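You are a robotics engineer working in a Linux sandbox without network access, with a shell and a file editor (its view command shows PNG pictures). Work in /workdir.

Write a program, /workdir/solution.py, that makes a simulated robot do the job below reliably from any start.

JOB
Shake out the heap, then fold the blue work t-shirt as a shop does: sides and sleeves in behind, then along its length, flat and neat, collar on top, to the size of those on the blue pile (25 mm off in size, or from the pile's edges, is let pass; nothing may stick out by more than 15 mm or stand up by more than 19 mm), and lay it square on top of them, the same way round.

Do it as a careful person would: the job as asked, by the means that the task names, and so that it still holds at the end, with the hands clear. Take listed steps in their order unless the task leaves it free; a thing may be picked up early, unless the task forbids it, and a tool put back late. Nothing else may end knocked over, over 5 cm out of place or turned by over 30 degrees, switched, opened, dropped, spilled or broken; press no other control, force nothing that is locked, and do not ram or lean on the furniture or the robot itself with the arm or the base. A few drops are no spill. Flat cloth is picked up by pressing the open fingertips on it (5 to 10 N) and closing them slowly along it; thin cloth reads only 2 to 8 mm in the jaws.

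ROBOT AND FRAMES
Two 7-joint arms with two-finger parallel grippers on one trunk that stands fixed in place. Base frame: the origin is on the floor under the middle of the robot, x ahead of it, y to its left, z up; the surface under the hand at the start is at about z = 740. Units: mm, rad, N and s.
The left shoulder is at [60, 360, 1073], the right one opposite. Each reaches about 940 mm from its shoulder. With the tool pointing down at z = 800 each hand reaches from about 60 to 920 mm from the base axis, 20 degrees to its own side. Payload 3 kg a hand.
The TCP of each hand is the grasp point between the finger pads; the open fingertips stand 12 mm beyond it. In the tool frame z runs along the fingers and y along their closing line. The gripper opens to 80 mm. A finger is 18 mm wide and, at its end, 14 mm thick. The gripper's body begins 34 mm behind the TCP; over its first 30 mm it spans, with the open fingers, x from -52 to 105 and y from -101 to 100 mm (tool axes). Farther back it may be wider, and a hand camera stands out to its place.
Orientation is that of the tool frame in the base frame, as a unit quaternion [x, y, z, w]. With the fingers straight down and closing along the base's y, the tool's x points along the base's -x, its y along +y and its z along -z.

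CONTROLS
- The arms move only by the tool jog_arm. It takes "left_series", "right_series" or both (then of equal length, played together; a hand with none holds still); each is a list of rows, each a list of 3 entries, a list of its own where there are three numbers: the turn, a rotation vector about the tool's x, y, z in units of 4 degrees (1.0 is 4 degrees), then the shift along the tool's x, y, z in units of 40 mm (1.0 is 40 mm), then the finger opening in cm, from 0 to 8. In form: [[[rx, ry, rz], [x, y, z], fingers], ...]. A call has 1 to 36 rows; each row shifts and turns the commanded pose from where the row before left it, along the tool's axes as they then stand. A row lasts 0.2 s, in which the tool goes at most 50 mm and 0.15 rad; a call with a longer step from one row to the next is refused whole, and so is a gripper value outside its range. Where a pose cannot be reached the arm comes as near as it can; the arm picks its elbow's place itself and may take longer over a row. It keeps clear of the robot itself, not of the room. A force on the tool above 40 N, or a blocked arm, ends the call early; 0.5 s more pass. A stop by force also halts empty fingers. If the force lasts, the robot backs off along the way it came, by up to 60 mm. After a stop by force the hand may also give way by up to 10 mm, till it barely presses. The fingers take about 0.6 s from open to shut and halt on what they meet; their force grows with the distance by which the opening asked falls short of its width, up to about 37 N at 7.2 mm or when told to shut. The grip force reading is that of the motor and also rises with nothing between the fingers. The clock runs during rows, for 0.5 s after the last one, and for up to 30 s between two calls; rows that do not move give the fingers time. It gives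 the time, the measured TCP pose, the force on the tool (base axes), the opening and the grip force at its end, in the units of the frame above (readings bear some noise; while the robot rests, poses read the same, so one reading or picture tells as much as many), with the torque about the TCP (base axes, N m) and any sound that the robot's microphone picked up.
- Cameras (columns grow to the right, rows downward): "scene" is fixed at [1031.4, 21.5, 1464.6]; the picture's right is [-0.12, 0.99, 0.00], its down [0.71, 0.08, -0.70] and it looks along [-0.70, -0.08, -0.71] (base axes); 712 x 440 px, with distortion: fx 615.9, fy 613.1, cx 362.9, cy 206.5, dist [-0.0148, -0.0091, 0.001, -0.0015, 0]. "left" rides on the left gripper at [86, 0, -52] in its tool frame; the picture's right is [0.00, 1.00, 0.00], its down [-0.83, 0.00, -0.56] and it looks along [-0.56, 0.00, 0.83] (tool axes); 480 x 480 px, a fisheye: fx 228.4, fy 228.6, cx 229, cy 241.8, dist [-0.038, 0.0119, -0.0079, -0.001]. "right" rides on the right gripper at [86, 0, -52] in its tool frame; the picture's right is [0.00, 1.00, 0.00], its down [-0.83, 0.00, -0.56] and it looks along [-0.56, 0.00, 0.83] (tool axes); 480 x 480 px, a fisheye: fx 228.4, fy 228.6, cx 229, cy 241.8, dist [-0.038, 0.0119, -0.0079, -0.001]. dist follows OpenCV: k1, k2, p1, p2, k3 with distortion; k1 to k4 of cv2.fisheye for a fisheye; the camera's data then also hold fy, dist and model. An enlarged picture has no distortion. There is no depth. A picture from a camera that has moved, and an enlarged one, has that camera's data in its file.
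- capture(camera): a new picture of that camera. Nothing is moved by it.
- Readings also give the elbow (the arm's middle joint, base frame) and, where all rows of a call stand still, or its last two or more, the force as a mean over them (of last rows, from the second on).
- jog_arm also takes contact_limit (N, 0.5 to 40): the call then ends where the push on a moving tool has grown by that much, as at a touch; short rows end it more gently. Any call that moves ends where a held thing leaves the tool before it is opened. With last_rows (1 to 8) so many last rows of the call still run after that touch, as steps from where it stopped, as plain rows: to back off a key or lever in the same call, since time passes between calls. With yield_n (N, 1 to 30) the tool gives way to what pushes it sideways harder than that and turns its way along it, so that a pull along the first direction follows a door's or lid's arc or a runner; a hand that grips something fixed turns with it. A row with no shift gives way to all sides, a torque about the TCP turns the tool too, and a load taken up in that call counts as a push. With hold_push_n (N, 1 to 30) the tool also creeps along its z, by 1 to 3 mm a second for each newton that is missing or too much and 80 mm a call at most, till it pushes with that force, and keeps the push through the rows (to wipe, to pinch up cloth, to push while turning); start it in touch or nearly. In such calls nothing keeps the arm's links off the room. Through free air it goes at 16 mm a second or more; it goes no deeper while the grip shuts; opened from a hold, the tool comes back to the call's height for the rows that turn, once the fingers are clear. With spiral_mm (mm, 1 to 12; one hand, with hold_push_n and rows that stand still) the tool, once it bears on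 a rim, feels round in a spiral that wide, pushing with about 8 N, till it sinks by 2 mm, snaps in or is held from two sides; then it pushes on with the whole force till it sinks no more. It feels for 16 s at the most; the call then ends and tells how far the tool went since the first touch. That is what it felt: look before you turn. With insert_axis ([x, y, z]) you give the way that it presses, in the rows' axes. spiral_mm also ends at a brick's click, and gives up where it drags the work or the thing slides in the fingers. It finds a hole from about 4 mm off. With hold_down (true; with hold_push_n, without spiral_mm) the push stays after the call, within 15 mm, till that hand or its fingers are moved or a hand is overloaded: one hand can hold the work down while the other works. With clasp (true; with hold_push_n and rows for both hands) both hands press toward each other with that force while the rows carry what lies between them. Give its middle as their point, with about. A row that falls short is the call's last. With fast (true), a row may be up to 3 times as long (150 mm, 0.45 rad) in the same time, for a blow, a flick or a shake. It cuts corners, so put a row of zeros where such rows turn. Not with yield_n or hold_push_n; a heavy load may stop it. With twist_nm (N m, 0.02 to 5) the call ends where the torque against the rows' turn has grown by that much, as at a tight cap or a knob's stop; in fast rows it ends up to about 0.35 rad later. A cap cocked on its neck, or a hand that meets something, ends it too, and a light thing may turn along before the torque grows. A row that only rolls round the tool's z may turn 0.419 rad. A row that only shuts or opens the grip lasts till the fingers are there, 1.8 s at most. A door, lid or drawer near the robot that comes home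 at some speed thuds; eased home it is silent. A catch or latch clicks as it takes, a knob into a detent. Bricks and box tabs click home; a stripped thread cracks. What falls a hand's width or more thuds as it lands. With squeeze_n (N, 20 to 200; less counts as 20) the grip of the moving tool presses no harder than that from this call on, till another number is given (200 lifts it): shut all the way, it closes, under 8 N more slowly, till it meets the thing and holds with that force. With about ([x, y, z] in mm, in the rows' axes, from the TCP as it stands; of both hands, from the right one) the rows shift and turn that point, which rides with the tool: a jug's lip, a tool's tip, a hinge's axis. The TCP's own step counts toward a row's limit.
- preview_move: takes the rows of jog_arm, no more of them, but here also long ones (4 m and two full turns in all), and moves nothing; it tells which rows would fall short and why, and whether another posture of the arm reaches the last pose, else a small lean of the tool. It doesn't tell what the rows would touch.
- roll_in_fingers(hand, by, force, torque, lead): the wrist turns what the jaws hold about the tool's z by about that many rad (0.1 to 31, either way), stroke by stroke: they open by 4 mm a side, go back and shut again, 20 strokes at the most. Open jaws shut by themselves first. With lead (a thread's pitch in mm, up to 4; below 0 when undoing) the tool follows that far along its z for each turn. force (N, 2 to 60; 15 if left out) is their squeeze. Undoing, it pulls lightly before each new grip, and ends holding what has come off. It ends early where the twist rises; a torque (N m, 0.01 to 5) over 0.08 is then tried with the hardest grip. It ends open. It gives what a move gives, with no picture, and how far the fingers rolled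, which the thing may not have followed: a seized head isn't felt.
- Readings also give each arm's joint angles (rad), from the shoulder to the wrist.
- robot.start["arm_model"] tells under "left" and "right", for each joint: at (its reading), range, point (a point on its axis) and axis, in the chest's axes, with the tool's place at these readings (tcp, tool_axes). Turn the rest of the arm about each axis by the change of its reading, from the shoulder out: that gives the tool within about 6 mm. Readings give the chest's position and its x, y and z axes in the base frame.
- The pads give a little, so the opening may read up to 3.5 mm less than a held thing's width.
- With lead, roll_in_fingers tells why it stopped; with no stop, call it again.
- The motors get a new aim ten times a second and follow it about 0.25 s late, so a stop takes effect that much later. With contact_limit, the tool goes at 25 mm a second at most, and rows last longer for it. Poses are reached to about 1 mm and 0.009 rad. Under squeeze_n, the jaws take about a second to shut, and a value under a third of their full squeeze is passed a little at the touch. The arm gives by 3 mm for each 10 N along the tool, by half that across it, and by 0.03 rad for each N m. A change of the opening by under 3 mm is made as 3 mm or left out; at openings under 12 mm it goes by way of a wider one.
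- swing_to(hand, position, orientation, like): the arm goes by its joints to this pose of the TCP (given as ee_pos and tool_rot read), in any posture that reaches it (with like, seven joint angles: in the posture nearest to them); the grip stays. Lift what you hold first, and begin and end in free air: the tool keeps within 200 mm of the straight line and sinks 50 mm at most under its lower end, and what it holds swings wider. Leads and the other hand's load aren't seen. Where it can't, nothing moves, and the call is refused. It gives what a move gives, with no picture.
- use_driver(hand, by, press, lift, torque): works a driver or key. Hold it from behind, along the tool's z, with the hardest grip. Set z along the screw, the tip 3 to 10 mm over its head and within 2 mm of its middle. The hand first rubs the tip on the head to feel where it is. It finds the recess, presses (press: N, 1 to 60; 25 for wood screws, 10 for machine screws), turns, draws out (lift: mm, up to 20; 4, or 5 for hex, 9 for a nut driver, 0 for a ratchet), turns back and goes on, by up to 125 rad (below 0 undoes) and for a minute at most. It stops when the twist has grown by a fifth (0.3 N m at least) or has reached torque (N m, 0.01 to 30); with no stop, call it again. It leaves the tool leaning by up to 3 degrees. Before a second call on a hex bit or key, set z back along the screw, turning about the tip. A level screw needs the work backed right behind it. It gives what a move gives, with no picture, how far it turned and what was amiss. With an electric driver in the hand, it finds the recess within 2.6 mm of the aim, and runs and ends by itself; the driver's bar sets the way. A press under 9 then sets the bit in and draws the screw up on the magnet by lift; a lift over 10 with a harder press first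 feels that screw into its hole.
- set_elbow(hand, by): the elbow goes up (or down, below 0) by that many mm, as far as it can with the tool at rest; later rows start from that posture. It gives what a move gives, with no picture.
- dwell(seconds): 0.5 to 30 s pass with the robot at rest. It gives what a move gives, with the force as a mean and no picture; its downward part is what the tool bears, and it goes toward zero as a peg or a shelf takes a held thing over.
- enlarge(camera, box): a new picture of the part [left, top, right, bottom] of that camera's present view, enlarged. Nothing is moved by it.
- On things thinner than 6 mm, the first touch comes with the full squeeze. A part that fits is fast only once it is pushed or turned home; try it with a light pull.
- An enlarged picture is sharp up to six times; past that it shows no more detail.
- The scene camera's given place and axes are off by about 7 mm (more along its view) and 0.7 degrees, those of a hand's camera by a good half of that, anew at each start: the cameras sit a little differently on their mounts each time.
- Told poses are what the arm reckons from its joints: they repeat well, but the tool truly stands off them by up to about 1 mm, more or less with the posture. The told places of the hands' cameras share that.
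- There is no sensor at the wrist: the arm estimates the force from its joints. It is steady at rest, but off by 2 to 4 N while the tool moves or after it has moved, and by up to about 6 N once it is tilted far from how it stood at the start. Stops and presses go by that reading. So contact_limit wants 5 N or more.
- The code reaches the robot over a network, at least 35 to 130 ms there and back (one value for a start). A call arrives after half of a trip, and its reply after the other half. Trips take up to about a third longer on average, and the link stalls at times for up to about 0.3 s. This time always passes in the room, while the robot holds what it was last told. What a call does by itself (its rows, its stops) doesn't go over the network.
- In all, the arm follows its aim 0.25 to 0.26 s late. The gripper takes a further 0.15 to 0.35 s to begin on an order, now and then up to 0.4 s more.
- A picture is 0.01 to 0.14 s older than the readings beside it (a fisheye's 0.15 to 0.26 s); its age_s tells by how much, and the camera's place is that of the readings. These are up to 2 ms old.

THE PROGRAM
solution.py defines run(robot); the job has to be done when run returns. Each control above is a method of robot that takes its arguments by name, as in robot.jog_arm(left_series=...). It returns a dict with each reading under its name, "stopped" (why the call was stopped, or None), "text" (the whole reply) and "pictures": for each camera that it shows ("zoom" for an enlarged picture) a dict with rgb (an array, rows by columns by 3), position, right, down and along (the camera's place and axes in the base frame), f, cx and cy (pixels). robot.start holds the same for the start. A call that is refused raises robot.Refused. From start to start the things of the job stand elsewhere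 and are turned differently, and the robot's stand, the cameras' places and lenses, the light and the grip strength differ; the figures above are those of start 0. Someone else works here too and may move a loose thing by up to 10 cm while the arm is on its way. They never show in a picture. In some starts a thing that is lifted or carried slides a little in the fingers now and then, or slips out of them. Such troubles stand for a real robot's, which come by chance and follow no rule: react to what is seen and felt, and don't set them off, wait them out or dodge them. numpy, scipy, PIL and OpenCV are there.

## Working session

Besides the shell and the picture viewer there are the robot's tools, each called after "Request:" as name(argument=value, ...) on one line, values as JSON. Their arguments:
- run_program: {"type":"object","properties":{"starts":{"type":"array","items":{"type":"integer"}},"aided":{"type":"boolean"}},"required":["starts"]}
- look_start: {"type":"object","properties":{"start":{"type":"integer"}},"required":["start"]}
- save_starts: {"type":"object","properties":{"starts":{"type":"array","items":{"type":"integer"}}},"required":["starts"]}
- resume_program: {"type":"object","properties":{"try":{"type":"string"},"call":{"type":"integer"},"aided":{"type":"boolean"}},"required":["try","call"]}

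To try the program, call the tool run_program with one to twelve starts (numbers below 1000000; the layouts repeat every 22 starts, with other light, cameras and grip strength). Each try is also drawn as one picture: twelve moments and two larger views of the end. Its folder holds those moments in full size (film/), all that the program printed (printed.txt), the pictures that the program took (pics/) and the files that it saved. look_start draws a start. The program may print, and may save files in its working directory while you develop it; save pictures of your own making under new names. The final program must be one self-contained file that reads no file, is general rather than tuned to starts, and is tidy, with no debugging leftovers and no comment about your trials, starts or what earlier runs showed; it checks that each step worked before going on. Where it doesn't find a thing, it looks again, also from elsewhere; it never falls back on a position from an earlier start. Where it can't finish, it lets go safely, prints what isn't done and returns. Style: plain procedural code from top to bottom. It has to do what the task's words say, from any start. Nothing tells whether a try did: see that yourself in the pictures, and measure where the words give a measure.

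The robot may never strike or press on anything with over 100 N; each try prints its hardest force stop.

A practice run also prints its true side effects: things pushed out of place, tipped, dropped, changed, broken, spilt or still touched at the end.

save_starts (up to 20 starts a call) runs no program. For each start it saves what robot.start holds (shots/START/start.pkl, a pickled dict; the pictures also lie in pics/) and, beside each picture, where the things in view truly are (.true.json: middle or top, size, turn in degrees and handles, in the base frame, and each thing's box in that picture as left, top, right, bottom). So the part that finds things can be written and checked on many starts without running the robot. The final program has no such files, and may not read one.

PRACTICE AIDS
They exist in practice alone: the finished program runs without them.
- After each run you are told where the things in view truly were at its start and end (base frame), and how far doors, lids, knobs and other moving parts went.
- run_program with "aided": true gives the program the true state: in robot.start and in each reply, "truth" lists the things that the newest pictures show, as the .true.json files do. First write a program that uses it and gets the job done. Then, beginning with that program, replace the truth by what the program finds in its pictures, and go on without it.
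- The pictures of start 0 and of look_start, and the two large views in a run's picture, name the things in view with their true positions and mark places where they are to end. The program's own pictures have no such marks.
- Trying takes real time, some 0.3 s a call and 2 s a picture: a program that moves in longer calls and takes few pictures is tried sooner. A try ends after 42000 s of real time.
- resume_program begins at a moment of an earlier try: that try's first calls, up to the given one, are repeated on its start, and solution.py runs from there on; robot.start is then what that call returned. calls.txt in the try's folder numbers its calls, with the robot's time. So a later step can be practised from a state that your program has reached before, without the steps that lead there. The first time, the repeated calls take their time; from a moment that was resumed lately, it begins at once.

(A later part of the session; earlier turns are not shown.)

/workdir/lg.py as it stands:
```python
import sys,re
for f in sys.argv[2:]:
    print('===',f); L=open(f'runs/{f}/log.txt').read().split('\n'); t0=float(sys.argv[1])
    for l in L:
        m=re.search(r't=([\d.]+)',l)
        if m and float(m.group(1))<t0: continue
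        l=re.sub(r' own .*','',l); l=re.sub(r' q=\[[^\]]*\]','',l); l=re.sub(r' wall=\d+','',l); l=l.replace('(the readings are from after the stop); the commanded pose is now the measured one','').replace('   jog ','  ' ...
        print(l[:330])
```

Request:
run_program(starts=[0,19,12,15,5,16], aided=true)

```text
start 0: the program ran to its end; ended at 439 s after 216 calls; force stops 0; side effects: none; picture: runs/028_start0/film.png
truly, at the start (base frame, mm): blue work t-shirt middle [649.0, -9.0, 784.0], its own corners (two of the hem, then the upper outer ends) [[631.0, 84.0, 744.0], [669.0, -18.0, 742.0], [513.0, 58.0, 752.0], [702.0, 65.0, 741.0]], the middle of its top edge [628.0, -123.0, 744.0], 12% lying open
truly, at the end (base frame, mm): blue work t-shirt middle [616.0, -724.0, 798.0], its own corners (two of the hem, then the upper outer ends) [[767.0, -643.0, 792.0], [743.0, -808.0, 797.0], [671.0, -718.0, 792.0], [612.0, -773.0, 799.0]], the middle of its top edge [787.0, -700.0, 789.0], 27% lying open; folded blue t-shirt middle [631.0, -717.0, 777.0], turned -82.0 degrees; folded blue t-shirt middle [645.0, -702.0, 757.0], turned -84.0 degrees; shirt board middle [637.0, -712.0, 744.0], turned -83.0 degrees

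start 19: the program ran to its end; ended at 340 s after 165 calls; force stops 0; side effects: none; picture: runs/028_start19/film.png
truly, at the start (base frame, mm): blue work t-shirt middle [543.0, -5.0, 784.0], its own corners (two of the hem, then the upper outer ends) [[504.0, 81.0, 744.0], [565.0, -9.0, 742.0], [396.0, 27.0, 752.0], [578.0, 80.0, 741.0]], the middle of its top edge [551.0, -121.0, 744.0], 12% lying open
truly, at the end (base frame, mm): blue work t-shirt middle [460.0, -845.0, 798.0], its own corners (two of the hem, then the upper outer ends) [[626.0, -808.0, 793.0], [602.0, -914.0, 796.0], [513.0, -822.0, 793.0], [468.0, -889.0, 799.0]], the middle of its top edge [621.0, -851.0, 794.0], 27% lying open; folded blue t-shirt middle [461.0, -843.0, 777.0], turned -96.0 degrees; folded blue t-shirt middle [477.0, -845.0, 757.0], turned -99.0 degrees; shirt board middle [468.0, -839.0, 744.0], turned -98.0 degrees

start 12: the program ran to its end; ended at 276 s after 132 calls; force stops 1, the hardest at 52 N; side effects: none; picture: runs/028_start12/film.png
truly, at the start (base frame, mm): blue work t-shirt middle [588.0, -65.0, 784.0], its own corners (two of the hem, then the upper outer ends) [[561.0, 26.0, 745.0], [609.0, -72.0, 742.0], [446.0, -11.0, 752.0], [634.0, 14.0, 741.0]], the middle of its top edge [577.0, -180.0, 744.0], 12% lying open
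truly, at the end (base frame, mm): blue work t-shirt middle [516.0, 37.0, 746.0], its own corners (two of the hem, then the upper outer ends) [[468.0, -104.0, 747.0], [592.0, -118.0, 753.0], [470.0, -11.0, 755.0], [583.0, -21.0, 745.0]], the middle of its top edge [503.0, -140.0, 742.0], 26% lying open; folded blue t-shirt middle [578.0, -771.0, 777.0], turned -86.0 degrees; folded blue t-shirt middle [593.0, -761.0, 757.0], turned -88.0 degrees; shirt board middle [584.0, -766.0, 744.0], turned -87.0 degrees
Setback: stopped in row 8 (right hand): the force on the tool passed its limit at 52 N (the readings are from after the stop); the commanded pose is now the measured one
Not done: the shirt does not lie neatly folded on the pile; stopped in row 8 (right hand): the force on the tool passed its limit at 52 N (the readings are from after the stop); the commanded pose is now the measured one

start 15: the program ran to its end; ended at 268 s after 116 calls; force stops 0; side effects: none; picture: runs/028_start15/film.png
truly, at the start (base frame, mm): blue work t-shirt middle [579.0, -17.0, 784.0], its own corners (two of the hem, then the upper outer ends) [[566.0, 77.0, 744.0], [599.0, -27.0, 742.0], [447.0, 57.0, 752.0], [636.0, 54.0, 741.0]], the middle of its top edge [552.0, -130.0, 744.0], 12% lying open
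truly, at the end (base frame, mm): blue work t-shirt middle [637.0, -290.0, 759.0], its own corners (two of the hem, then the upper outer ends) [[638.0, -418.0, 750.0], [741.0, -243.0, 767.0], [590.0, -75.0, 741.0], [615.0, -154.0, 789.0]], the middle of its top edge [575.0, -117.0, 751.0], 24% lying open; folded blue t-shirt middle [520.0, -843.0, 777.0], turned -90.0 degrees; folded blue t-shirt middle [538.0, -839.0, 757.0], turned -92.0 degrees; shirt board middle [527.0, -839.0, 744.0], turned -91.0 degrees
Setback: test drop ('left', 'right')
Setback: the shirt was not taken by an end
Setback: test drop ('left',)
Setback: the shirt is not in view
Not done: the shirt does not lie neatly folded on the pile; the shirt is not in view

start 5: the program ran to its end; ended at 316 s after 144 calls; force stops 0; side effects: none; picture: runs/028_start5/film.png
truly, at the start (base frame, mm): blue work t-shirt middle [496.0, 8.0, 784.0], its own corners (two of the hem, then the upper outer ends) [[475.0, 101.0, 744.0], [517.0, 0.0, 742.0], [358.0, 71.0, 752.0], [547.0, 84.0, 741.0]], the middle of its top edge [479.0, -106.0, 744.0], 12% lying open
truly, at the end (base frame, mm): blue work t-shirt middle [370.0, -86.0, 757.0], its own corners (two of the hem, then the upper outer ends) [[357.0, 221.0, 778.0], [612.0, 107.0, 742.0], [261.0, -186.0, 742.0], [433.0, -82.0, 741.0]], the middle of its top edge [343.0, -351.0, 742.0], 36% lying open; folded blue t-shirt middle [465.0, -664.0, 777.0], turned -88.0 degrees; folded blue t-shirt middle [482.0, -658.0, 757.0], turned -91.0 degrees; shirt board middle [472.0, -660.0, 744.0], turned -90.0 degrees
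Setback: test drop ('left',)
Setback: the shirt was not taken by an end
Setback: the shirt was not taken by an end
Setback: the shirt is not in view
Setback: no shoulder came to lie flat
Not done: the shirt does not lie neatly folded on the pile; no shoulder came to lie flat

start 16: the program ran to its end; ended at 253 s after 139 calls; force stops 0; side effects: none; picture: runs/028_start16/film.png
truly, at the start (base frame, mm): blue work t-shirt middle [675.0, 2.0, 784.0], its own corners (two of the hem, then the upper outer ends) [[701.0, 94.0, 744.0], [689.0, -15.0, 742.0], [583.0, 122.0, 752.0], [756.0, 45.0, 741.0]], the middle of its top edge [606.0, -91.0, 744.0], 12% lying open
truly, at the end (base frame, mm): blue work t-shirt middle [485.0, -125.0, 754.0], its own corners (two of the hem, then the upper outer ends) [[460.0, 198.0, 791.0], [729.0, 81.0, 742.0], [514.0, -300.0, 741.0], [514.0, -158.0, 741.0]], the middle of its top edge [410.0, -334.0, 792.0], 40% lying open; folded blue t-shirt middle [614.0, -681.0, 777.0], turned -94.0 degrees; folded blue t-shirt middle [630.0, -684.0, 757.0], turned -97.0 degrees; shirt board middle [621.0, -678.0, 744.0], turned -96.0 degrees
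Setback: test drop ('right',)
Setback: no shoulder came to lie flat
Setback: the fingers caught no cloth
Setback: the fingers caught no cloth
Not done: the shirt does not lie neatly folded on the pile; the fingers caught no cloth
```

```bash
cd /workdir; for s in 0 19 12; do grep -hE "^\[(TRUE|smooth|result|packet|ends|pushed|strip|aim|facedown|open|!!)" runs/028_start$s/log.txt | sed -e 's/ own .*//' | cut -c1-260; echo; done; python3 lg.py 215 028_start12 | head -40
```

```text
[open] t=78.9 wall=572 fit=[591.9, 125.8, -93.8] miss=3.5 corner=[-210.7, -4.6]
[open] t=107.6 wall=746 fit=[545.8, 154.5, -90.4] miss=5.7 corner=[-228.7, -5.5]
[facedown] t=138.6 wall=961 fit=[533.2, 128.2, -91.2] miss=6.6 hemwidth=380.6 armpit=361.4 crease=[395.0, -160.1] up=-90.7
[strip] t=158.0 wall=1138 widths=[282.5, 278.5, 276.5, 282.0, 274.3, 268.5, 266.5, 268.5] length=675.3 crease=[407.0, -161.0] up=-91.3
[aim] t=177.3 wall=1344 end=[529.9, -74.0] x=532.6 tip=-154.0 top=-140.0
[packet] t=189.4 wall=1426 size=[363.6, 273.7] widths=[270.3, 275.0, 273.0, 272.7, 274.3, 273.0, 279.1, 280.0] mids=[137.9, 135.9, 136.5, 136.3, 137.0, 137.4, 140.1, 138.5] up=-92.5
[ends] t=189.4 wall=1426 left=[412.7, -94.1] right=[626.8, -98.3]
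[pushed] t=211.6 wall=1445 off=[6.6, -0.2] yaw=26.9 home_yaw=6.9
[packet] t=228.6 wall=1459 size=[363.6, 274.3] widths=[270.2, 274.9, 273.0, 272.6, 274.3, 274.3, 276.9, 279.9] mids=[138.2, 136.0, 136.6, 136.3, 136.7, 136.6, 138.8, 138.2] up=-92.3
[ends] t=228.6 wall=1459 left=[412.5, -95.8] right=[626.6, -98.2]
[smooth] t=272.9 wall=1810 base=47.0 top=40.0 median=28.0 shorts=[0.6, -3.0] shift=[1.4, 19.4] box=[-168.0, -142.0, 174.0, 142.0]
[TRUE] t=272.9 top=43.0 centre=[-15, -5] corners=[[-164, 139], [-152, -142], [152, -124], [144, 129]] hem/cuffs=[[145, 54], [103, -103], [38, -6], [-28, -50]] neck=[156, -4]
[smooth] t=309.9 wall=2041 base=47.0 top=34.0 median=22.0 shorts=[1.9, -1.3] shift=[-0.2, 20.1] box=[-172.0, -142.0, 174.0, 142.0]
[TRUE] t=309.9 top=40.0 centre=[-16, -4] corners=[[-169, 137], [-153, -141], [145, -129], [142, 131]] hem/cuffs=[[145, 55], [101, -105], [40, -6], [-27, -51]] neck=[156, -4]
[smooth] t=346.7 wall=2251 base=47.0 top=34.0 median=20.0 shorts=[1.4, -0.9] shift=[-0.2, 19.0] box=[-172.0, -142.0, 172.0, 142.0]
[TRUE] t=346.7 top=35.0 centre=[-16, -5] corners=[[-169, 137], [-153, -141], [143, -133], [141, 132]] hem/cuffs=[[145, 54], [100, -105], [40, -7], [-28, -52]] neck=[156, -4]
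[smooth] t=382.0 wall=2443 base=47.0 top=32.0 median=20.0 shorts=[1.6, -1.5] shift=[0.1, 19.6] box=[-172.0, -142.0, 172.0, 142.0]
[TRUE] t=382.0 top=35.0 centre=[-16, -5] corners=[[-169, 137], [-153, -141], [143, -133], [141, 132]] hem/cuffs=[[145, 54], [99, -105], [40, -7], [-27, -53]] neck=[156, -4]
[smooth] t=418.9 wall=2668 base=47.0 top=32.0 median=20.0 shorts=[0.4, -0.9] shift=[0.2, 17.9] box=[-172.0, -142.0, 172.0, 142.0]
[TRUE] t=418.9 top=35.0 centre=[-16, -5] corners=[[-169, 137], [-152, -142], [142, -133], [141, 134]] hem/cuffs=[[145, 54], [98, -106], [40, -7], [-27, -53]] neck=[157, -5]
[TRUE] t=435.5 top=35.0 centre=[-16, -5] corners=[[-170, 137], [-152, -141], [143, -133], [142, 134]] hem/cuffs=[[145, 54], [98, -106], [39, -7], [-27, -53]] neck=[157, -5]
[pushed] t=435.5 wall=2707 off=[12.0, -3.4] yaw=7.4 home_yaw=6.9

[open] t=84.2 wall=593 fit=[508.8, 45.6, -96.0] miss=2.2 corner=[-202.4, -4.2]
[open] t=114.5 wall=790 fit=[434.8, 72.9, -89.2] miss=4.5 corner=[-240.6, -2.9]
[facedown] t=140.8 wall=981 fit=[440.3, 53.9, -91.3] miss=6.0 hemwidth=373.0 armpit=353.7 crease=[307.8, -322.2] up=-90.1
[strip] t=164.8 wall=1148 widths=[272.3, 270.3, 274.3, 276.3, 274.3, 274.3, 276.3, 278.1] length=682.4 crease=[313.9, -255.6] up=-90.9
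[aim] t=182.0 wall=1329 end=[452.1, -84.0] x=445.9 tip=-164.0 top=-158.0
[packet] t=198.3 wall=1479 size=[323.6, 278.4] widths=[272.1, 276.4, 276.5, 276.6, 280.3, 282.5, 280.2, 280.2] mids=[135.4, 136.1, 138.8, 139.6, 138.6, 140.3, 139.9, 140.8] up=-91.4
[ends] t=198.3 wall=1479 left=[342.8, -112.0] right=[557.0, -110.1]
[pushed] t=218.3 wall=1496 off=[2.9, -3.6] yaw=0.5 home_yaw=-4.4
[packet] t=234.1 wall=1509 size=[323.0, 277.3] widths=[270.1, 276.3, 276.3, 276.3, 280.0, 282.3, 278.3, 280.2] mids=[136.5, 137.9, 138.4, 138.9, 137.6, 139.0, 139.5, 139.0] up=-90.9
[ends] t=234.1 wall=1509 left=[344.4, -112.0] right=[558.5, -110.1]
[smooth] t=280.6 wall=2008 base=45.0 top=34.0 median=24.0 shorts=[-7.5, -11.4] shift=[9.8, 23.7] box=[-166.0, -142.0, 176.0, 144.0]
[TRUE] t=280.6 top=46.0 centre=[-1, -3] corners=[[-154, 143], [-150, -144], [165, -121], [155, 130]] hem/cuffs=[[160, 52], [148, -54], [49, 26], [12, -45]] neck=[159, 11]
[smooth] t=316.3 wall=2215 base=45.0 top=28.0 median=20.0 shorts=[-8.4, -11.5] shift=[10.2, 24.4] box=[-166.0, -144.0, 180.0, 144.0]
[TRUE] t=316.3 top=39.0 centre=[-1, -3] corners=[[-154, 143], [-151, -143], [164, -123], [153, 133]] hem/cuffs=[[160, 52], [148, -55], [49, 26], [12, -46]] neck=[160, 10]
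[TRUE] t=336.9 top=39.0 centre=[-1, -2] corners=[[-152, -141], [163, -124], [154, 133], [-152, 145]] hem/cuffs=[[160, 52], [148, -56], [50, 26], [12, -45]] neck=[160, 9]
[pushed] t=336.9 wall=2274 off=[4.6, -4.9] yaw=-6.0 home_yaw=-4.4

[open] t=89.6 wall=733 fit=[534.7, 95.0, -92.5] miss=1.9 corner=[-193.9, -1.9]
[open] t=116.5 wall=907 fit=[502.3, 111.0, -91.3] miss=4.5 corner=[-219.3, -1.6]
[facedown] t=146.6 wall=1140 fit=[477.4, 94.2, -88.9] miss=5.6 hemwidth=357.4 armpit=357.0 crease=[357.9, -200.7] up=-90.0
[strip] t=170.8 wall=1380 widths=[260.1, 272.2, 276.2, 274.2, 274.2, 274.1, 278.2, 276.1] length=680.4 crease=[364.2, -214.4] up=-90.5
[aim] t=192.5 wall=1543 end=[510.1, -80.0] x=497.4 tip=-160.0 top=-150.0
[packet] t=202.6 wall=1610 size=[310.5, 272.1] widths=[272.0, 272.1, 272.1, 270.1, 270.1, 270.1, 274.1, 276.1] mids=[133.9, 134.1, 134.3, 135.5, 135.7, 136.0, 136.2, 137.4] up=-90.4
[ends] t=202.6 wall=1610 left=[401.1, -104.0] right=[615.1, -100.0]
[pushed] t=224.2 wall=1628 off=[6.0, -3.7] yaw=16.3 home_yaw=4.4
[packet] t=240.6 wall=1642 size=[310.1, 272.1] widths=[270.0, 274.1, 272.1, 270.1, 272.0, 272.1, 276.0, 278.0] mids=[134.7, 134.8, 135.9, 136.9, 136.0, 136.1, 136.3, 137.3] up=-90.2
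[ends] t=240.6 wall=1642 left=[402.7, -104.0] right=[616.7, -100.0]
[!! setback stopped in row 8 (right hand): the force on the tool passed its limit at 52 N (the readings are from after the stop); the commanded pose is now the me setback] t=244.4 wall=1652
[pushed] t=272.1 wall=1702 off=[6.3, -5.3] yaw=4.0 home_yaw=4.4

=== 028_start12
  t=215.3 rows=1 | r [548,-959,756] err=[0,-1,0] 0.6deg F=[-2,-2,0] w=80.0 
  t=220.5 rows=23 | r [557,-588,753] err=[1,-2,-3] 0.6deg F=[0,0,2] w=80.0 
  t=221.8 rows=3 | r [557,-587,927] err=[2,0,-2] 0.7deg F=[-1,-1,0] w=80.0 
  t=224.2 rows=9 | r [574,-399,1089] err=[-1,0,0] 0.2deg F=[1,-1,2] w=80.0 
[pile] t=224.2 centre=[507.1,-403.2] yaw=16.3 size=[347.3,275.7] true=[([511,-402,777],17.0),([523,-393,757],14.0),([516,-397,744],15.0)]
[pushed] t=224.2 off=[6.0,-3.7] yaw=16.3 home_yaw=4.4
  t=225.8 rows=4 | r [482,-333,1002] err=[0,0,0] 0.0deg F=[1,-1,0] w=80.0 
  t=227.0 rows=3 | r [519,-411,1002] err=[-1,0,0] 0.3deg F=[0,-2,0] w=80.0 
  t=228.5 rows=4 | r [527,-523,1002] err=[0,0,0] 0.2deg F=[-2,0,-1] w=80.0 
  t=230.0 rows=4 | r [671,-464,1002] err=[0,1,0] 0.3deg F=[0,-1,1] w=80.0 
  t=231.3 rows=3 | r [667,-399,1002] err=[0,-1,0] 0.3deg F=[0,1,1] w=80.0 
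  t=232.8 rows=4 | r [612,-300,1002] err=[-1,0,0] 0.4deg F=[0,-2,1] w=80.0 
  t=235.1 rows=2 | r [559,-480,1054] err=[-1,0,2] 0.4deg F=[0,0,2] w=80.0 
  t=239.4 rows=0 | l [583,0,1052] err=[0,0,0] 0.0deg F=[0,-1,-2] w=80.0 
  t=240.6 rows=3 | l [583,0,1051] err=[0,0,-1] 0.5deg F=[0,-2,-1] w=80.0 
[packet] t=240.6 size=[310.1,272.1] widths=[270.0,274.1,272.1,270.1,272.0,272.1,276.0,278.0] mids=[134.7,134.8,135.9,136.9,136.0,136.1,136.3,137.3] up=-90.2
[ends] t=240.6 left=[402.7,-104.0] right=[616.7,-100.0]
  t=242.0 rows=3 | l [420,202,1053] err=[0,2,1] 0.6deg F=[-1,-1,-2] w=80.0 
  t=244.4 rows=8 | l [399,-105,764] err=[-2,2,2] 0.7deg F=[1,-1,0] w=70.0 | r [621,-105,762] err=[2,-2,0] 1.0deg F=[-1,0,4] w=70.0 !! stopped in row 8 (right hand): the force on the tool passed its limit at 52 N 
[!! setback stopped in row 8 (right hand): the force on the tool passed its limit at 52 N (the readings are from after the stop); the commanded pose is now the me setback] t=244.4
  t=246.3 rows=4 | l [400,-104,764] err=[0,0,1] 0.1deg F=[0,-1,0] w=60.0 | r [621,-104,763] err=[0,0,0] 0.2deg F=[0,1,2] w=60.0 
  t=248.0 rows=2 | l [399,-104,824] err=[0,0,0] 0.4deg F=[0,-1,-1] w=60.0 | r [622,-105,822] err=[1,0,0] 0.2deg F=[-1,-1,2] w=60.0 
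  t=250.2 rows=8 | l [449,480,1079] err=[-1,0,-3] 1.0deg F=[-1,-2,-2] w=80.0 
  t=252.8 rows=9 | r [449,-700,1082] err=[-1,0,0] 0.3deg F=[-2,1,-1] w=80.0 
  t=255.3 rows=6 | r [580,-403,1088] err=[0,0,-2] 0.4deg F=[-2,-1,1] w=80.0 
[pile] t=255.3 centre=[507.4,-403.4] yaw=16.2 size=[347.1,275.8] true=[([511,-402,777],17.0),([523,-393,757],14.0),([516,-397,744],15.0)]
  t=260.4 rows=0 | r [455,-221,909] err=[0,0,0] 0.0deg F=[0,-1,-1] w=80.0 
  t=261.2 rows=1 | r [454,-221,910] err=[0,0,1] 0.2deg F=[0,-1,0] w=80.0 
  t=262.6 rows=4 | r [454,-221,770] err=[0,0,0] 0.3deg F=[-1,-2,0] w=80.0 
  t=263.7 rows=1 | r [455,-221,756] err=[1,0,0] 0.3deg F=[0,-2,0] w=80.0 
  t=268.7 rows=22 | r [557,-571,755] err=[-2,0,-1] 0.4deg F=[1,-2,-1] w=80.0 
  t=269.9 rows=3 | r [557,-571,928] err=[-1,-1,-1] 0.5deg F=[0,1,-2] w=80.0 
  t=272.1 rows=8 | r [640,-764,1089] err=[0,0,0] 0.3deg F=[-1,-1,0] w=80.0 
[pile] t=272.1 centre=[574.6,-770.7] yaw=4.0 size=[344.3,275.5] true=[([578,-771,777],4.0),([593,-761,757],2.0),([584,-766,744],3.0)]
[pushed] t=272.1 off=[6.3,-5.3] yaw=4.0 home_yaw=4.4
  t=273.4 rows=3 | l [451,480,1082] err=[1,0,0] 0.7deg F=[2,-1,-3] w=80.0 
  t=275.5 rows=4 | r [449,-702,1083] err=[-1,-2,1] 0.2deg F=[-3,0,1] w=80.0 
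[end] t=275.5
```

```bash
cd /workdir && python3 - <<'E'
import cv2,glob,numpy as np
fs=sorted(glob.glob('runs/028_start0/scan*.png'))[1:]
fs=[fs[0],fs[1],fs[-1]]+sorted(glob.glob('runs/028_start19/scan*.png'))[1:]
cv2.imwrite('m.png',np.hstack([cv2.imread(f) for f in fs]))
E
```

```text
(no output)
```

View /workdir/m.png

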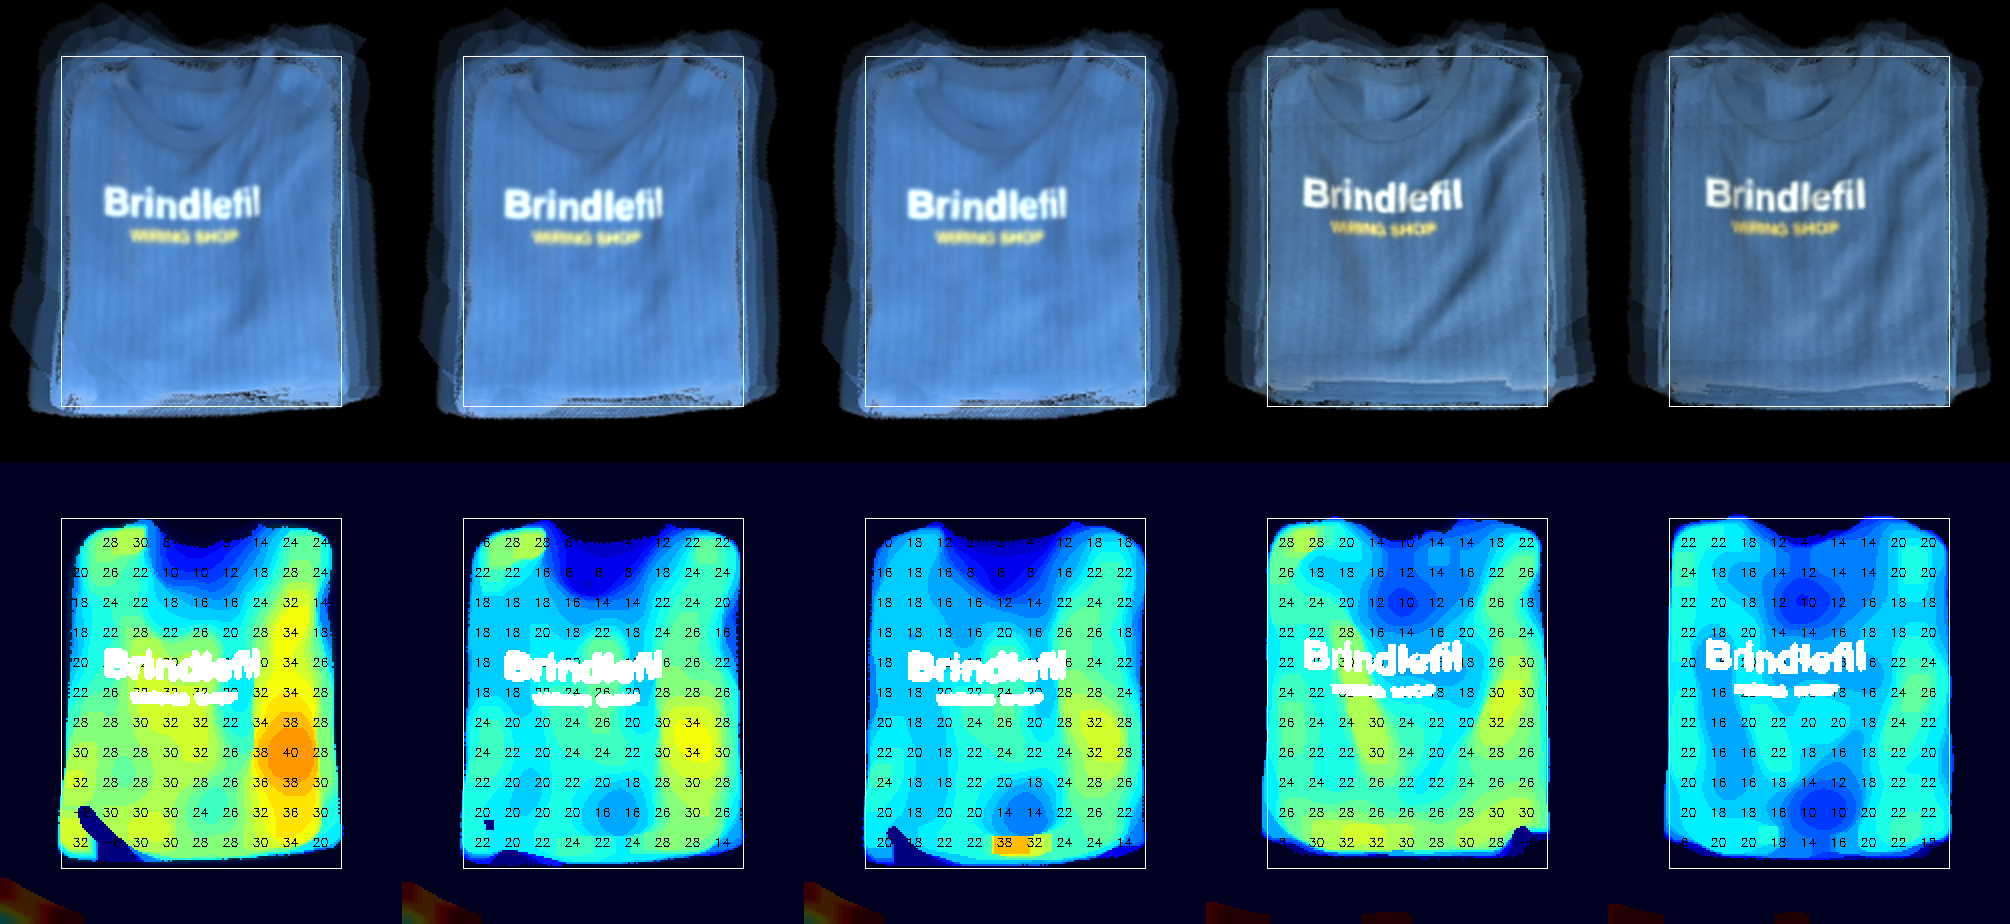

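```bash
cd /workdir && python3 - <<'E'
import pickle,glob,cv2,numpy as np
for f in sorted(glob.glob('runs/028_start[01]*/views_pile[2-9].pkl'))+sorted(glob.glob('runs/027_start[28]*/views_pile[2-9].pkl')):
    V=pickle.load(open(f,'rb')); t=V[2][0]; print(f,t['top_z']-787,[c[2]-787 for c in t['corners']])
V=pickle.load(open('runs/028_start19/views_pile3.pkl','rb'))
im=[cv2.resize(np.clip(p['raw'][...,::-1]*1.4,0,255).astype('u1')[:420],None,fx=1.38,fy=1.38,interpolation=cv2.INTER_CUBIC) for p in V[0]]
cv2.imwrite('m.png',np.vstack([np.hstack(im[:3]),np.hstack(im[3:])]))
E
for s in 15 5 16; do grep -hE "^\[(pinched|hang|third|tail|heap|sleeve|close|!!)" runs/028_start$s/log.txt | sed -e 's/, /,/g; s/ wall=[0-9]*//' | cut -c1-240; echo; done
```

```text
runs/028_start0/views_pile2.pkl 43.0 [17.0, 17.0, 20.0, 10.0]
runs/028_start0/views_pile3.pkl 40.0 [16.0, 15.0, 19.0, 11.0]
runs/028_start0/views_pile4.pkl 35.0 [16.0, 14.0, 15.0, 9.0]
runs/028_start0/views_pile5.pkl 35.0 [16.0, 14.0, 14.0, 9.0]
runs/028_start0/views_pile6.pkl 35.0 [16.0, 13.0, 12.0, 8.0]
runs/028_start19/views_pile2.pkl 46.0 [11.0, 22.0, 8.0, 15.0]
runs/028_start19/views_pile3.pkl 39.0 [11.0, 19.0, 9.0, 21.0]
runs/027_start20/views_pile2.pkl 45.0 [12.0, 14.0, 11.0, 20.0]
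runs/027_start20/views_pile3.pkl 43.0 [13.0, 16.0, 10.0, 19.0]
runs/027_start8/views_pile2.pkl 49.0 [26.0, 29.0, 12.0, 17.0]
runs/027_start8/views_pile3.pkl 34.0 [10.0, 13.0, 11.0, 13.0]
runs/027_start8/views_pile4.pkl 31.0 [12.0, 11.0, 10.0, 13.0]
runs/027_start8/views_pile5.pkl 29.0 [10.0, 24.0, 10.0, 10.0]
[heap] t=13.9 area=42376.0 end=[435.6,37.0] own [[566,77,744],[599,-27,742],[447,57,752],[636,54,741]] neck [552,-130,744] top 885.0 open 0.12
[close] t=15.5 off=3.5 own [[566,77,744],[599,-27,742],[447,57,752],[636,54,741]] neck [552,-130,744] top 885.0 open 0.12
[pinched] t=26.6 own [[566,77,744],[599,-27,742],[442,41,753],[636,54,741]] neck [552,-130,744] top 884.0 open 0.11
[hang] t=32.2 own [[597,58,796],[453,22,1022],[487,-1,1527],[484,34,906]] neck [458,83,1258] top 1552.0 open 0.07
[tail] t=36.4 end=[605.3,-127.3] out=[0.2,1.0] own [[614,-132,742],[438,-360,760],[489,-576,1225],[451,-243,745]] neck [431,-536,923] top 1238.0 open 0.19
[pinched] t=42.7 own [[607,-131,749],[438,-360,759],[489,-576,1225],[452,-242,745]] neck [431,-535,922] top 1238.0 open 0.19
[third] t=53.1 fit=[97.1,71.6,-48.1] miss=4.4 own [[368,128,961],[524,-96,742],[306,-476,746],[688,-92,741]] neck [521,-428,742] top 980.0 open 0.45
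[pinched] t=64.4 own [[368,128,961],[525,-97,741],[325,-478,743],[694,-115,741]] neck [541,-415,742] top 980.0 open 0.44
[!! RECOVERED] t=67.5 own [[561,61,1347],[580,38,927],[525,-503,834],[617,-447,1153]] neck [559,-565,1203] top 1362.0 open 0.14
[!! setback test drop ('left','right') setback] t=71.3 own [[633,3,765],[584,78,742],[529,-395,741],[629,-284,741]] neck [604,-492,744] top 817.0 open 0.25
[heap] t=87.1 area=76560.0 end=[570.8,-518.3] own [[633,3,765],[584,78,742],[529,-395,741],[629,-284,741]] neck [604,-492,744] top 817.0 open 0.25
[close] t=89.5 off=8.7 own [[633,3,765],[584,78,742],[529,-395,741],[629,-284,741]] neck [604,-492,744] top 817.0 open 0.25
[pinched] t=100.5 own [[633,3,765],[584,78,742],[529,-396,741],[629,-284,741]] neck [579,-486,741] top 817.0 open 0.24
[hang] t=106.5 own [[575,86,912],[460,43,843],[520,-28,1231],[535,2,1314]] neck [514,15,1523] top 1559.0 open 0.07
[tail] t=110.6 end=[470.8,-199.2] out=[0.0,1.0] own [[569,-266,750],[432,-205,742],[563,-588,917],[513,-533,986]] neck [502,-554,1204] top 1247.0 open 0.2
[!! setback the shirt was not taken by an end setback] t=110.6 own [[569,-266,750],[432,-205,742],[563,-588,917],[513,-533,986]] neck [502,-554,1204] top 1247.0 open 0.2
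[heap] t=134.7 area=93320.0 end=[402.3,56.6] own [[506,17,742],[395,62,743],[670,-392,741],[664,-344,758]] neck [626,-396,767] top 835.0 open 0.28
[close] t=137.3 off=6.9 own [[506,17,742],[395,62,743],[670,-392,741],[664,-344,758]] neck [626,-396,767] top 835.0 open 0.28
[pinched] t=148.7 own [[506,17,742],[397,58,743],[670,-392,741],[664,-343,759]] neck [625,-396,767] top 835.0 open 0.27
[hang] t=154.4 own [[453,4,1121],[492,-9,1512],[482,42,1024],[464,153,823]] neck [529,-6,875] top 1548.0 open 0.1
[tail] t=158.6 end=[484.3,-99.3] out=[0.0,1.0] own [[466,-587,792],[503,-586,1212],[504,-391,741],[443,-94,751]] neck [544,-198,742] top 1234.0 open 0.27
[pinched] t=169.1 own [[465,-589,791],[503,-586,1211],[504,-391,741],[460,-101,751]] neck [544,-198,742] top 1234.0 open 0.25
[third] t=179.4 fit=[21.9,-273.1,-6.2] miss=10.3 own [[532,-271,742],[357,-470,759],[688,-272,742],[348,127,938]] neck [526,62,742] top 977.0 open 0.49
[pinched] t=191.3 own [[533,-270,742],[357,-470,758],[693,-247,741],[348,127,938]] neck [539,51,742] top 977.0 open 0.48
[!! RECOVERED] t=194.3 own [[465,-81,829],[642,-448,794],[555,-556,1296],[544,63,1324]] neck [566,-247,1228] top 1359.0 open 0.15
[!! setback test drop ('left',) setback] t=197.2 own [[628,-510,750],[523,-394,795],[563,-553,1294],[590,-424,741]] neck [569,-560,1069] top 1353.0 open 0.1
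[heap] t=225.0 area=88348.0 end=[353.2,-15.6] own [[442,-114,741],[563,1,759],[568,-377,782],[508,-9,741]] neck [550,-375,742] top 843.0 open 0.28
[close] t=226.9 off=9.6 own [[442,-114,741],[563,1,759],[568,-377,782],[508,-9,741]] neck [550,-375,742] top 843.0 open 0.28
[pinched] t=233.2 own [[427,-113,742],[562,1,759],[567,-376,782],[508,-9,741]] neck [550,-375,742] top 842.0 open 0.27
[hang] t=238.8 own [[520,6,1474],[457,83,1310],[610,48,949],[468,111,1139]] neck [525,22,1005] top 1568.0 open 0.06
[!! setback the shirt is not in view setback] t=244.0 own [[513,-541,1141],[454,-549,965],[628,-296,746],[475,-542,792]] neck [531,-340,769] top 1247.0 open 0.12

[heap] t=13.7 area=41604.0 end=[349.5,56.5] own [[475,101,744],[517,0,742],[358,71,752],[547,84,741]] neck [479,-106,744] top 885.0 open 0.12
[close] t=15.5 off=2.1 own [[475,101,744],[517,0,742],[358,71,752],[547,84,741]] neck [479,-106,744] top 885.0 open 0.12
[pinched] t=26.9 own [[475,101,744],[517,0,742],[360,63,758],[547,84,741]] neck [479,-106,744] top 884.0 open 0.11
[hang] t=32.5 own [[513,224,797],[482,123,1012],[485,103,1533],[470,131,893]] neck [481,214,1247] top 1557.0 open 0.06
[tail] t=36.5 end=[519.4,-3.2] out=[-0.1,1.0] own [[535,2,757],[483,-237,758],[490,-465,1226],[444,-129,751]] neck [414,-407,909] top 1235.0 open 0.2
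[pinched] t=43.6 own [[529,18,747],[483,-237,758],[490,-465,1226],[444,-129,751]] neck [416,-412,908] top 1235.0 open 0.19
[third] t=56.1 fit=[69.3,183.8,-46.2] miss=5.1 own [[366,253,953],[457,43,741],[322,-359,825],[659,40,741]] neck [514,-304,742] top 978.0 open 0.45
[pinched] t=67.9 own [[366,253,953],[457,44,742],[321,-356,821],[660,13,741]] neck [531,-289,742] top 978.0 open 0.44
[!! RECOVERED] t=70.9 own [[576,225,1342],[570,196,969],[518,-336,847],[582,-302,1160]] neck [571,-411,1205] top 1358.0 open 0.17
[!! setback test drop ('left',) setback] t=73.8 own [[579,-250,743],[576,-385,741],[548,-424,856],[548,-377,1163]] neck [600,-400,1210] top 1356.0 open 0.08
[heap] t=99.6 area=81568.0 end=[481.5,127.3] own [[504,20,742],[467,34,742],[451,-53,761],[614,-234,764]] neck [557,-260,750] top 831.0 open 0.24
[close] t=102.0 off=2.8 own [[504,20,742],[467,34,742],[451,-53,761],[614,-234,764]] neck [557,-260,750] top 831.0 open 0.24
[pinched] t=113.9 own [[506,22,742],[470,39,742],[453,-49,760],[614,-234,764]] neck [557,-260,750] top 831.0 open 0.24
[hang] t=119.9 own [[494,108,1339],[483,112,1425],[511,136,979],[517,238,948]] neck [519,98,929] top 1558.0 open 0.08
[tail] t=123.7 end=[586.9,-151.3] out=[-0.7,0.7] own [[500,-473,999],[500,-463,1091],[509,-220,748],[503,-121,741]] neck [479,-198,746] top 1248.0 open 0.16
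[!! setback the shirt was not taken by an end setback] t=123.7 own [[500,-473,999],[500,-463,1091],[509,-220,748],[503,-121,741]] neck [479,-198,746] top 1248.0 open 0.16
[heap] t=148.7 area=96368.0 end=[383.6,38.7] own [[602,-267,752],[597,-256,774],[439,-11,776],[552,70,770]] neck [382,19,755] top 830.0 open 0.29
[close] t=150.6 off=10.7 own [[602,-267,752],[597,-256,774],[439,-11,776],[552,70,770]] neck [382,19,755] top 830.0 open 0.29
[pinched] t=162.2 own [[602,-267,752],[597,-256,774],[441,-7,776],[553,70,769]] neck [391,25,752] top 830.0 open 0.29
[hang] t=168.2 own [[499,161,879],[574,197,886],[476,159,1248],[448,136,1276]] neck [503,107,1532] top 1555.0 open 0.05
[tail] t=172.2 end=[513.3,-121.3] out=[0.8,0.6] own [[447,-125,752],[522,-111,742],[444,-472,919],[457,-505,948]] neck [502,-458,1218] top 1236.0 open 0.16
[!! setback the shirt was not taken by an end setback] t=172.2 own [[447,-125,752],[522,-111,742],[444,-472,919],[457,-505,948]] neck [502,-458,1218] top 1236.0 open 0.16
[heap] t=198.9 area=77844.0 end=[400.5,60.7] own [[432,71,746],[516,79,741],[578,-206,785],[547,-262,764]] neck [547,-283,828] top 847.0 open 0.24
[close] t=200.9 off=4.7 own [[432,71,746],[516,79,741],[578,-206,785],[547,-262,764]] neck [547,-283,828] top 847.0 open 0.24
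[pinched] t=207.0 own [[421,49,741],[497,68,741],[577,-205,786],[546,-262,764]] neck [546,-283,828] top 846.0 open 0.23
[hang] t=212.8 own [[516,117,1528],[475,134,1476],[508,246,1029],[577,251,1091]] neck [594,152,938] top 1568.0 open 0.07
[!! setback the shirt is not in view setback] t=216.8 own [[502,-450,1201],[471,-471,1131],[496,-201,770],[545,-240,794]] neck [564,-166,742] top 1237.0 open 0.12
[heap] t=244.3 area=64972.0 end=[414.6,38.9] own [[552,-232,768],[574,-232,775],[610,5,755],[643,-120,744]] neck [449,32,744] top 826.0 open 0.2
[close] t=246.4 off=15.8 own [[552,-232,768],[574,-232,775],[610,5,755],[643,-120,744]] neck [449,32,744] top 826.0 open 0.2
[heap] t=250.2 area=65096.0 end=[413.0,39.1] own [[552,-232,768],[574,-232,775],[610,5,755],[643,-120,744]] neck [449,32,744] top 826.0 open 0.2
[close] t=252.1 off=17.1 own [[552,-232,768],[574,-232,775],[610,5,755],[643,-120,744]] neck [449,32,744] top 826.0 open 0.2
[heap] t=255.7 area=64804.0 end=[414.5,37.8] own [[552,-232,768],[574,-232,775],[610,5,755],[643,-120,744]] neck [449,32,744] top 826.0 open 0.2
[close] t=257.7 off=15.1 own [[552,-232,768],[574,-232,775],[610,5,755],[643,-120,744]] neck [449,32,744] top 826.0 open 0.2
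[pinched] t=269.0 own [[552,-232,768],[574,-232,775],[610,5,755],[643,-120,744]] neck [440,20,741] top 826.0 open 0.19
[hang] t=274.7 own [[567,199,835],[607,173,916],[467,156,1332],[532,192,1106]] neck [507,114,1477] top 1554.0 open 0.06
[tail] t=278.7 end=[537.7,-65.3] out=[0.3,1.0] own [[544,-51,755],[557,-183,741],[443,-401,983],[497,-304,788]] neck [490,-448,1136] top 1234.0 open 0.14
[pinched] t=290.0 own [[553,-52,756],[556,-181,741],[441,-400,983],[497,-303,787]] neck [491,-447,1135] top 1233.0 open 0.14
[third] t=301.1 fit=[18.2,321.9,-48.5] miss=14.8 own [[362,252,961],[612,107,742],[261,-186,742],[433,-82,741]] neck [343,-351,742] top 972.0 open 0.35
[!! setback no shoulder came to lie flat setback] t=302.5 own [[364,211,805],[612,107,742],[261,-186,742],[433,-82,741]] neck [343,-351,742] top 817.0 open 0.35

[heap] t=14.2 area=45568.0 end=[566.3,111.3] own [[701,94,744],[689,-15,742],[583,122,752],[756,45,741]] neck [606,-91,744] top 885.0 open 0.12
[close] t=15.8 off=2.4 own [[701,94,744],[689,-15,742],[583,122,752],[756,45,741]] neck [606,-91,744] top 885.0 open 0.12
[pinched] t=26.5 own [[701,94,744],[689,-15,742],[573,111,755],[756,45,741]] neck [606,-91,744] top 884.0 open 0.11
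[hang] t=32.2 own [[603,229,809],[524,132,1024],[546,98,1526],[522,128,907]] neck [551,214,1261] top 1560.0 open 0.06
[tail] t=36.3 end=[688.6,-21.2] out=[-0.0,1.0] own [[682,-17,742],[521,-264,748],[551,-475,1225],[497,-157,751]] neck [466,-428,921] top 1235.0 open 0.21
[pinched] t=47.0 own [[689,-13,746],[521,-264,748],[551,-475,1224],[497,-157,751]] neck [470,-434,920] top 1235.0 open 0.2
[third] t=57.7 fit=[197.3,182.2,-48.4] miss=4.8 own [[465,237,953],[598,12,742],[394,-370,760],[783,15,741]] neck [622,-323,742] top 982.0 open 0.48
[pinched] t=69.6 own [[465,237,953],[599,12,742],[411,-375,753],[787,-12,741]] neck [643,-311,742] top 982.0 open 0.46
[!! RECOVERED] t=72.0 own [[651,210,1341],[634,182,931],[632,-360,839],[697,-314,1157]] neck [646,-430,1203] top 1365.0 open 0.14
[!! setback test drop ('right',) setback] t=74.9 own [[652,210,1340],[567,135,939],[705,152,741],[612,218,806]] neck [678,266,674] top 1363.0 open 0.07
[heap] t=102.0 area=80124.0 end=[484.1,-255.6] own [[678,135,742],[631,-48,785],[658,-210,741],[544,-131,769]] neck [517,-210,745] top 805.0 open 0.24
[close] t=104.2 off=14.1 own [[678,135,742],[631,-48,785],[658,-210,741],[544,-131,769]] neck [517,-210,745] top 805.0 open 0.24
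[heap] t=108.3 area=80152.0 end=[483.6,-255.4] own [[678,135,742],[631,-48,785],[658,-210,741],[544,-131,769]] neck [517,-210,745] top 805.0 open 0.24
[close] t=110.5 off=13.6 own [[678,135,742],[631,-48,785],[658,-210,741],[544,-131,769]] neck [517,-210,745] top 805.0 open 0.24
[pinched] t=117.4 own [[678,135,742],[631,-47,785],[657,-211,741],[545,-130,767]] neck [502,-201,744] top 804.0 open 0.24
[hang] t=123.0 own [[672,223,907],[560,142,950],[552,156,1293],[534,192,1189]] neck [547,120,1547] top 1563.0 open 0.07
[tail] t=127.0 end=[641.8,-79.7] out=[0.3,0.9] own [[659,-77,742],[564,-193,745],[519,-427,947],[492,-448,841]] neck [540,-446,1204] top 1229.0 open 0.16
[pinched] t=133.1 own [[645,-72,741],[564,-193,744],[518,-430,947],[494,-453,840]] neck [540,-445,1204] top 1229.0 open 0.14
[third] t=145.6 fit=[132.9,304.6,-49.5] miss=14.7 own [[466,236,953],[729,81,742],[514,-300,741],[514,-158,741]] neck [418,-331,803] top 980.0 open 0.38
[!! setback no shoulder came to lie flat setback] t=147.1 own [[466,197,795],[729,81,742],[514,-300,741],[514,-158,741]] neck [418,-331,803] top 822.0 open 0.4
[sleeve?] t=163.2 fit=[1009.1,-305.0,152.6] miss=9.2 sign=-1 own [[460,198,791],[729,81,742],[514,-300,741],[514,-158,741]] neck [418,-331,803] top 822.0 open 0.4
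[heap] t=163.2 area=136416.0 end=[436.8,-419.5] own [[460,198,791],[729,81,742],[514,-300,741],[514,-158,741]] neck [418,-331,803] top 822.0 open 0.4
[close] t=165.7 off=42.1 own [[460,198,791],[729,81,742],[514,-300,741],[514,-158,741]] neck [418,-331,803] top 822.0 open 0.4
[sleeve?] t=170.2 fit=[1005.9,-315.0,151.5] miss=9.3 sign=-1 own [[460,198,791],[729,81,742],[514,-300,741],[514,-158,741]] neck [418,-331,803] top 822.0 open 0.4
[heap] t=170.2 area=136384.0 end=[435.3,-419.4] own [[460,198,791],[729,81,742],[514,-300,741],[514,-158,741]] neck [418,-331,803] top 822.0 open 0.4
[close] t=172.4 off=43.3 own [[460,198,791],[729,81,742],[514,-300,741],[514,-158,741]] neck [418,-331,803] top 822.0 open 0.4
[sleeve?] t=176.9 fit=[1012.6,-292.4,154.5] miss=9.3 sign=-1 own [[460,198,791],[729,81,742],[514,-300,741],[514,-158,741]] neck [418,-331,803] top 822.0 open 0.4
[heap] t=176.9 area=136440.0 end=[436.3,-419.8] own [[460,198,791],[729,81,742],[514,-300,741],[514,-158,741]] neck [418,-331,803] top 822.0 open 0.4
[close] t=179.2 off=44.1 own [[460,198,791],[729,81,742],[514,-300,741],[514,-158,741]] neck [418,-331,803] top 822.0 open 0.4
[pinched] t=184.7 own [[460,198,791],[729,81,742],[514,-300,741],[514,-158,741]] neck [417,-333,800] top 822.0 open 0.4
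[pinched] t=192.9 own [[460,198,791],[729,81,742],[514,-300,741],[514,-158,741]] neck [415,-331,799] top 822.0 open 0.4
[!! setback the fingers caught no cloth setback] t=195.8 own [[460,198,791],[729,81,742],[514,-300,741],[514,-158,741]] neck [415,-331,799] top 822.0 open 0.4
[sleeve?] t=210.5 fit=[1002.7,-299.4,148.1] miss=11.6 sign=-1 own [[460,198,791],[729,81,742],[514,-300,741],[514,-158,741]] neck [415,-331,799] top 822.0 open 0.4
[heap] t=210.5 area=136344.0 end=[434.0,-417.5] own [[460,198,791],[729,81,742],[514,-300,741],[514,-158,741]] neck [415,-331,799] top 822.0 open 0.4
[close] t=212.7 off=40.0 own [[460,198,791],[729,81,742],[514,-300,741],[514,-158,741]] neck [415,-331,799] top 822.0 open 0.4
[sleeve?] t=217.0 fit=[1005.8,-290.3,149.6] miss=11.6 sign=-1 own [[460,198,791],[729,81,742],[514,-300,741],[514,-158,741]] neck [415,-331,799] top 822.0 open 0.4
[heap] t=217.0 area=136808.0 end=[432.0,-417.6] own [[460,198,791],[729,81,742],[514,-300,741],[514,-158,741]] neck [415,-331,799] top 822.0 open 0.4
[close] t=219.3 off=41.3 own [[460,198,791],[729,81,742],[514,-300,741],[514,-158,741]] neck [415,-331,799] top 822.0 open 0.4
[sleeve?] t=223.6 fit=[1006.0,-315.1,151.6] miss=9.2 sign=-1 own [[460,198,791],[729,81,742],[514,-300,741],[514,-158,741]] neck [415,-331,799] top 822.0 open 0.4
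[heap] t=223.6 area=136636.0 end=[432.7,-417.3] own [[460,198,791],[729,81,742],[514,-300,741],[514,-158,741]] neck [415,-331,799] top 822.0 open 0.4
[close] t=225.8 off=39.9 own [[460,198,791],[729,81,742],[514,-300,741],[514,-158,741]] neck [415,-331,799] top 822.0 open 0.4
[pinched] t=231.3 own [[460,198,791],[729,81,742],[514,-300,741],[514,-158,741]] neck [413,-332,797] top 822.0 open 0.4
[pinched] t=240.4 own [[460,198,791],[729,81,742],[514,-300,741],[514,-158,741]] neck [412,-336,791] top 822.0 open 0.4
[!! setback the fingers caught no cloth setback] t=243.3 own [[460,198,791],[729,81,742],[514,-300,741],[514,-158,741]] neck [411,-334,792] top 822.0 open 0.4
```

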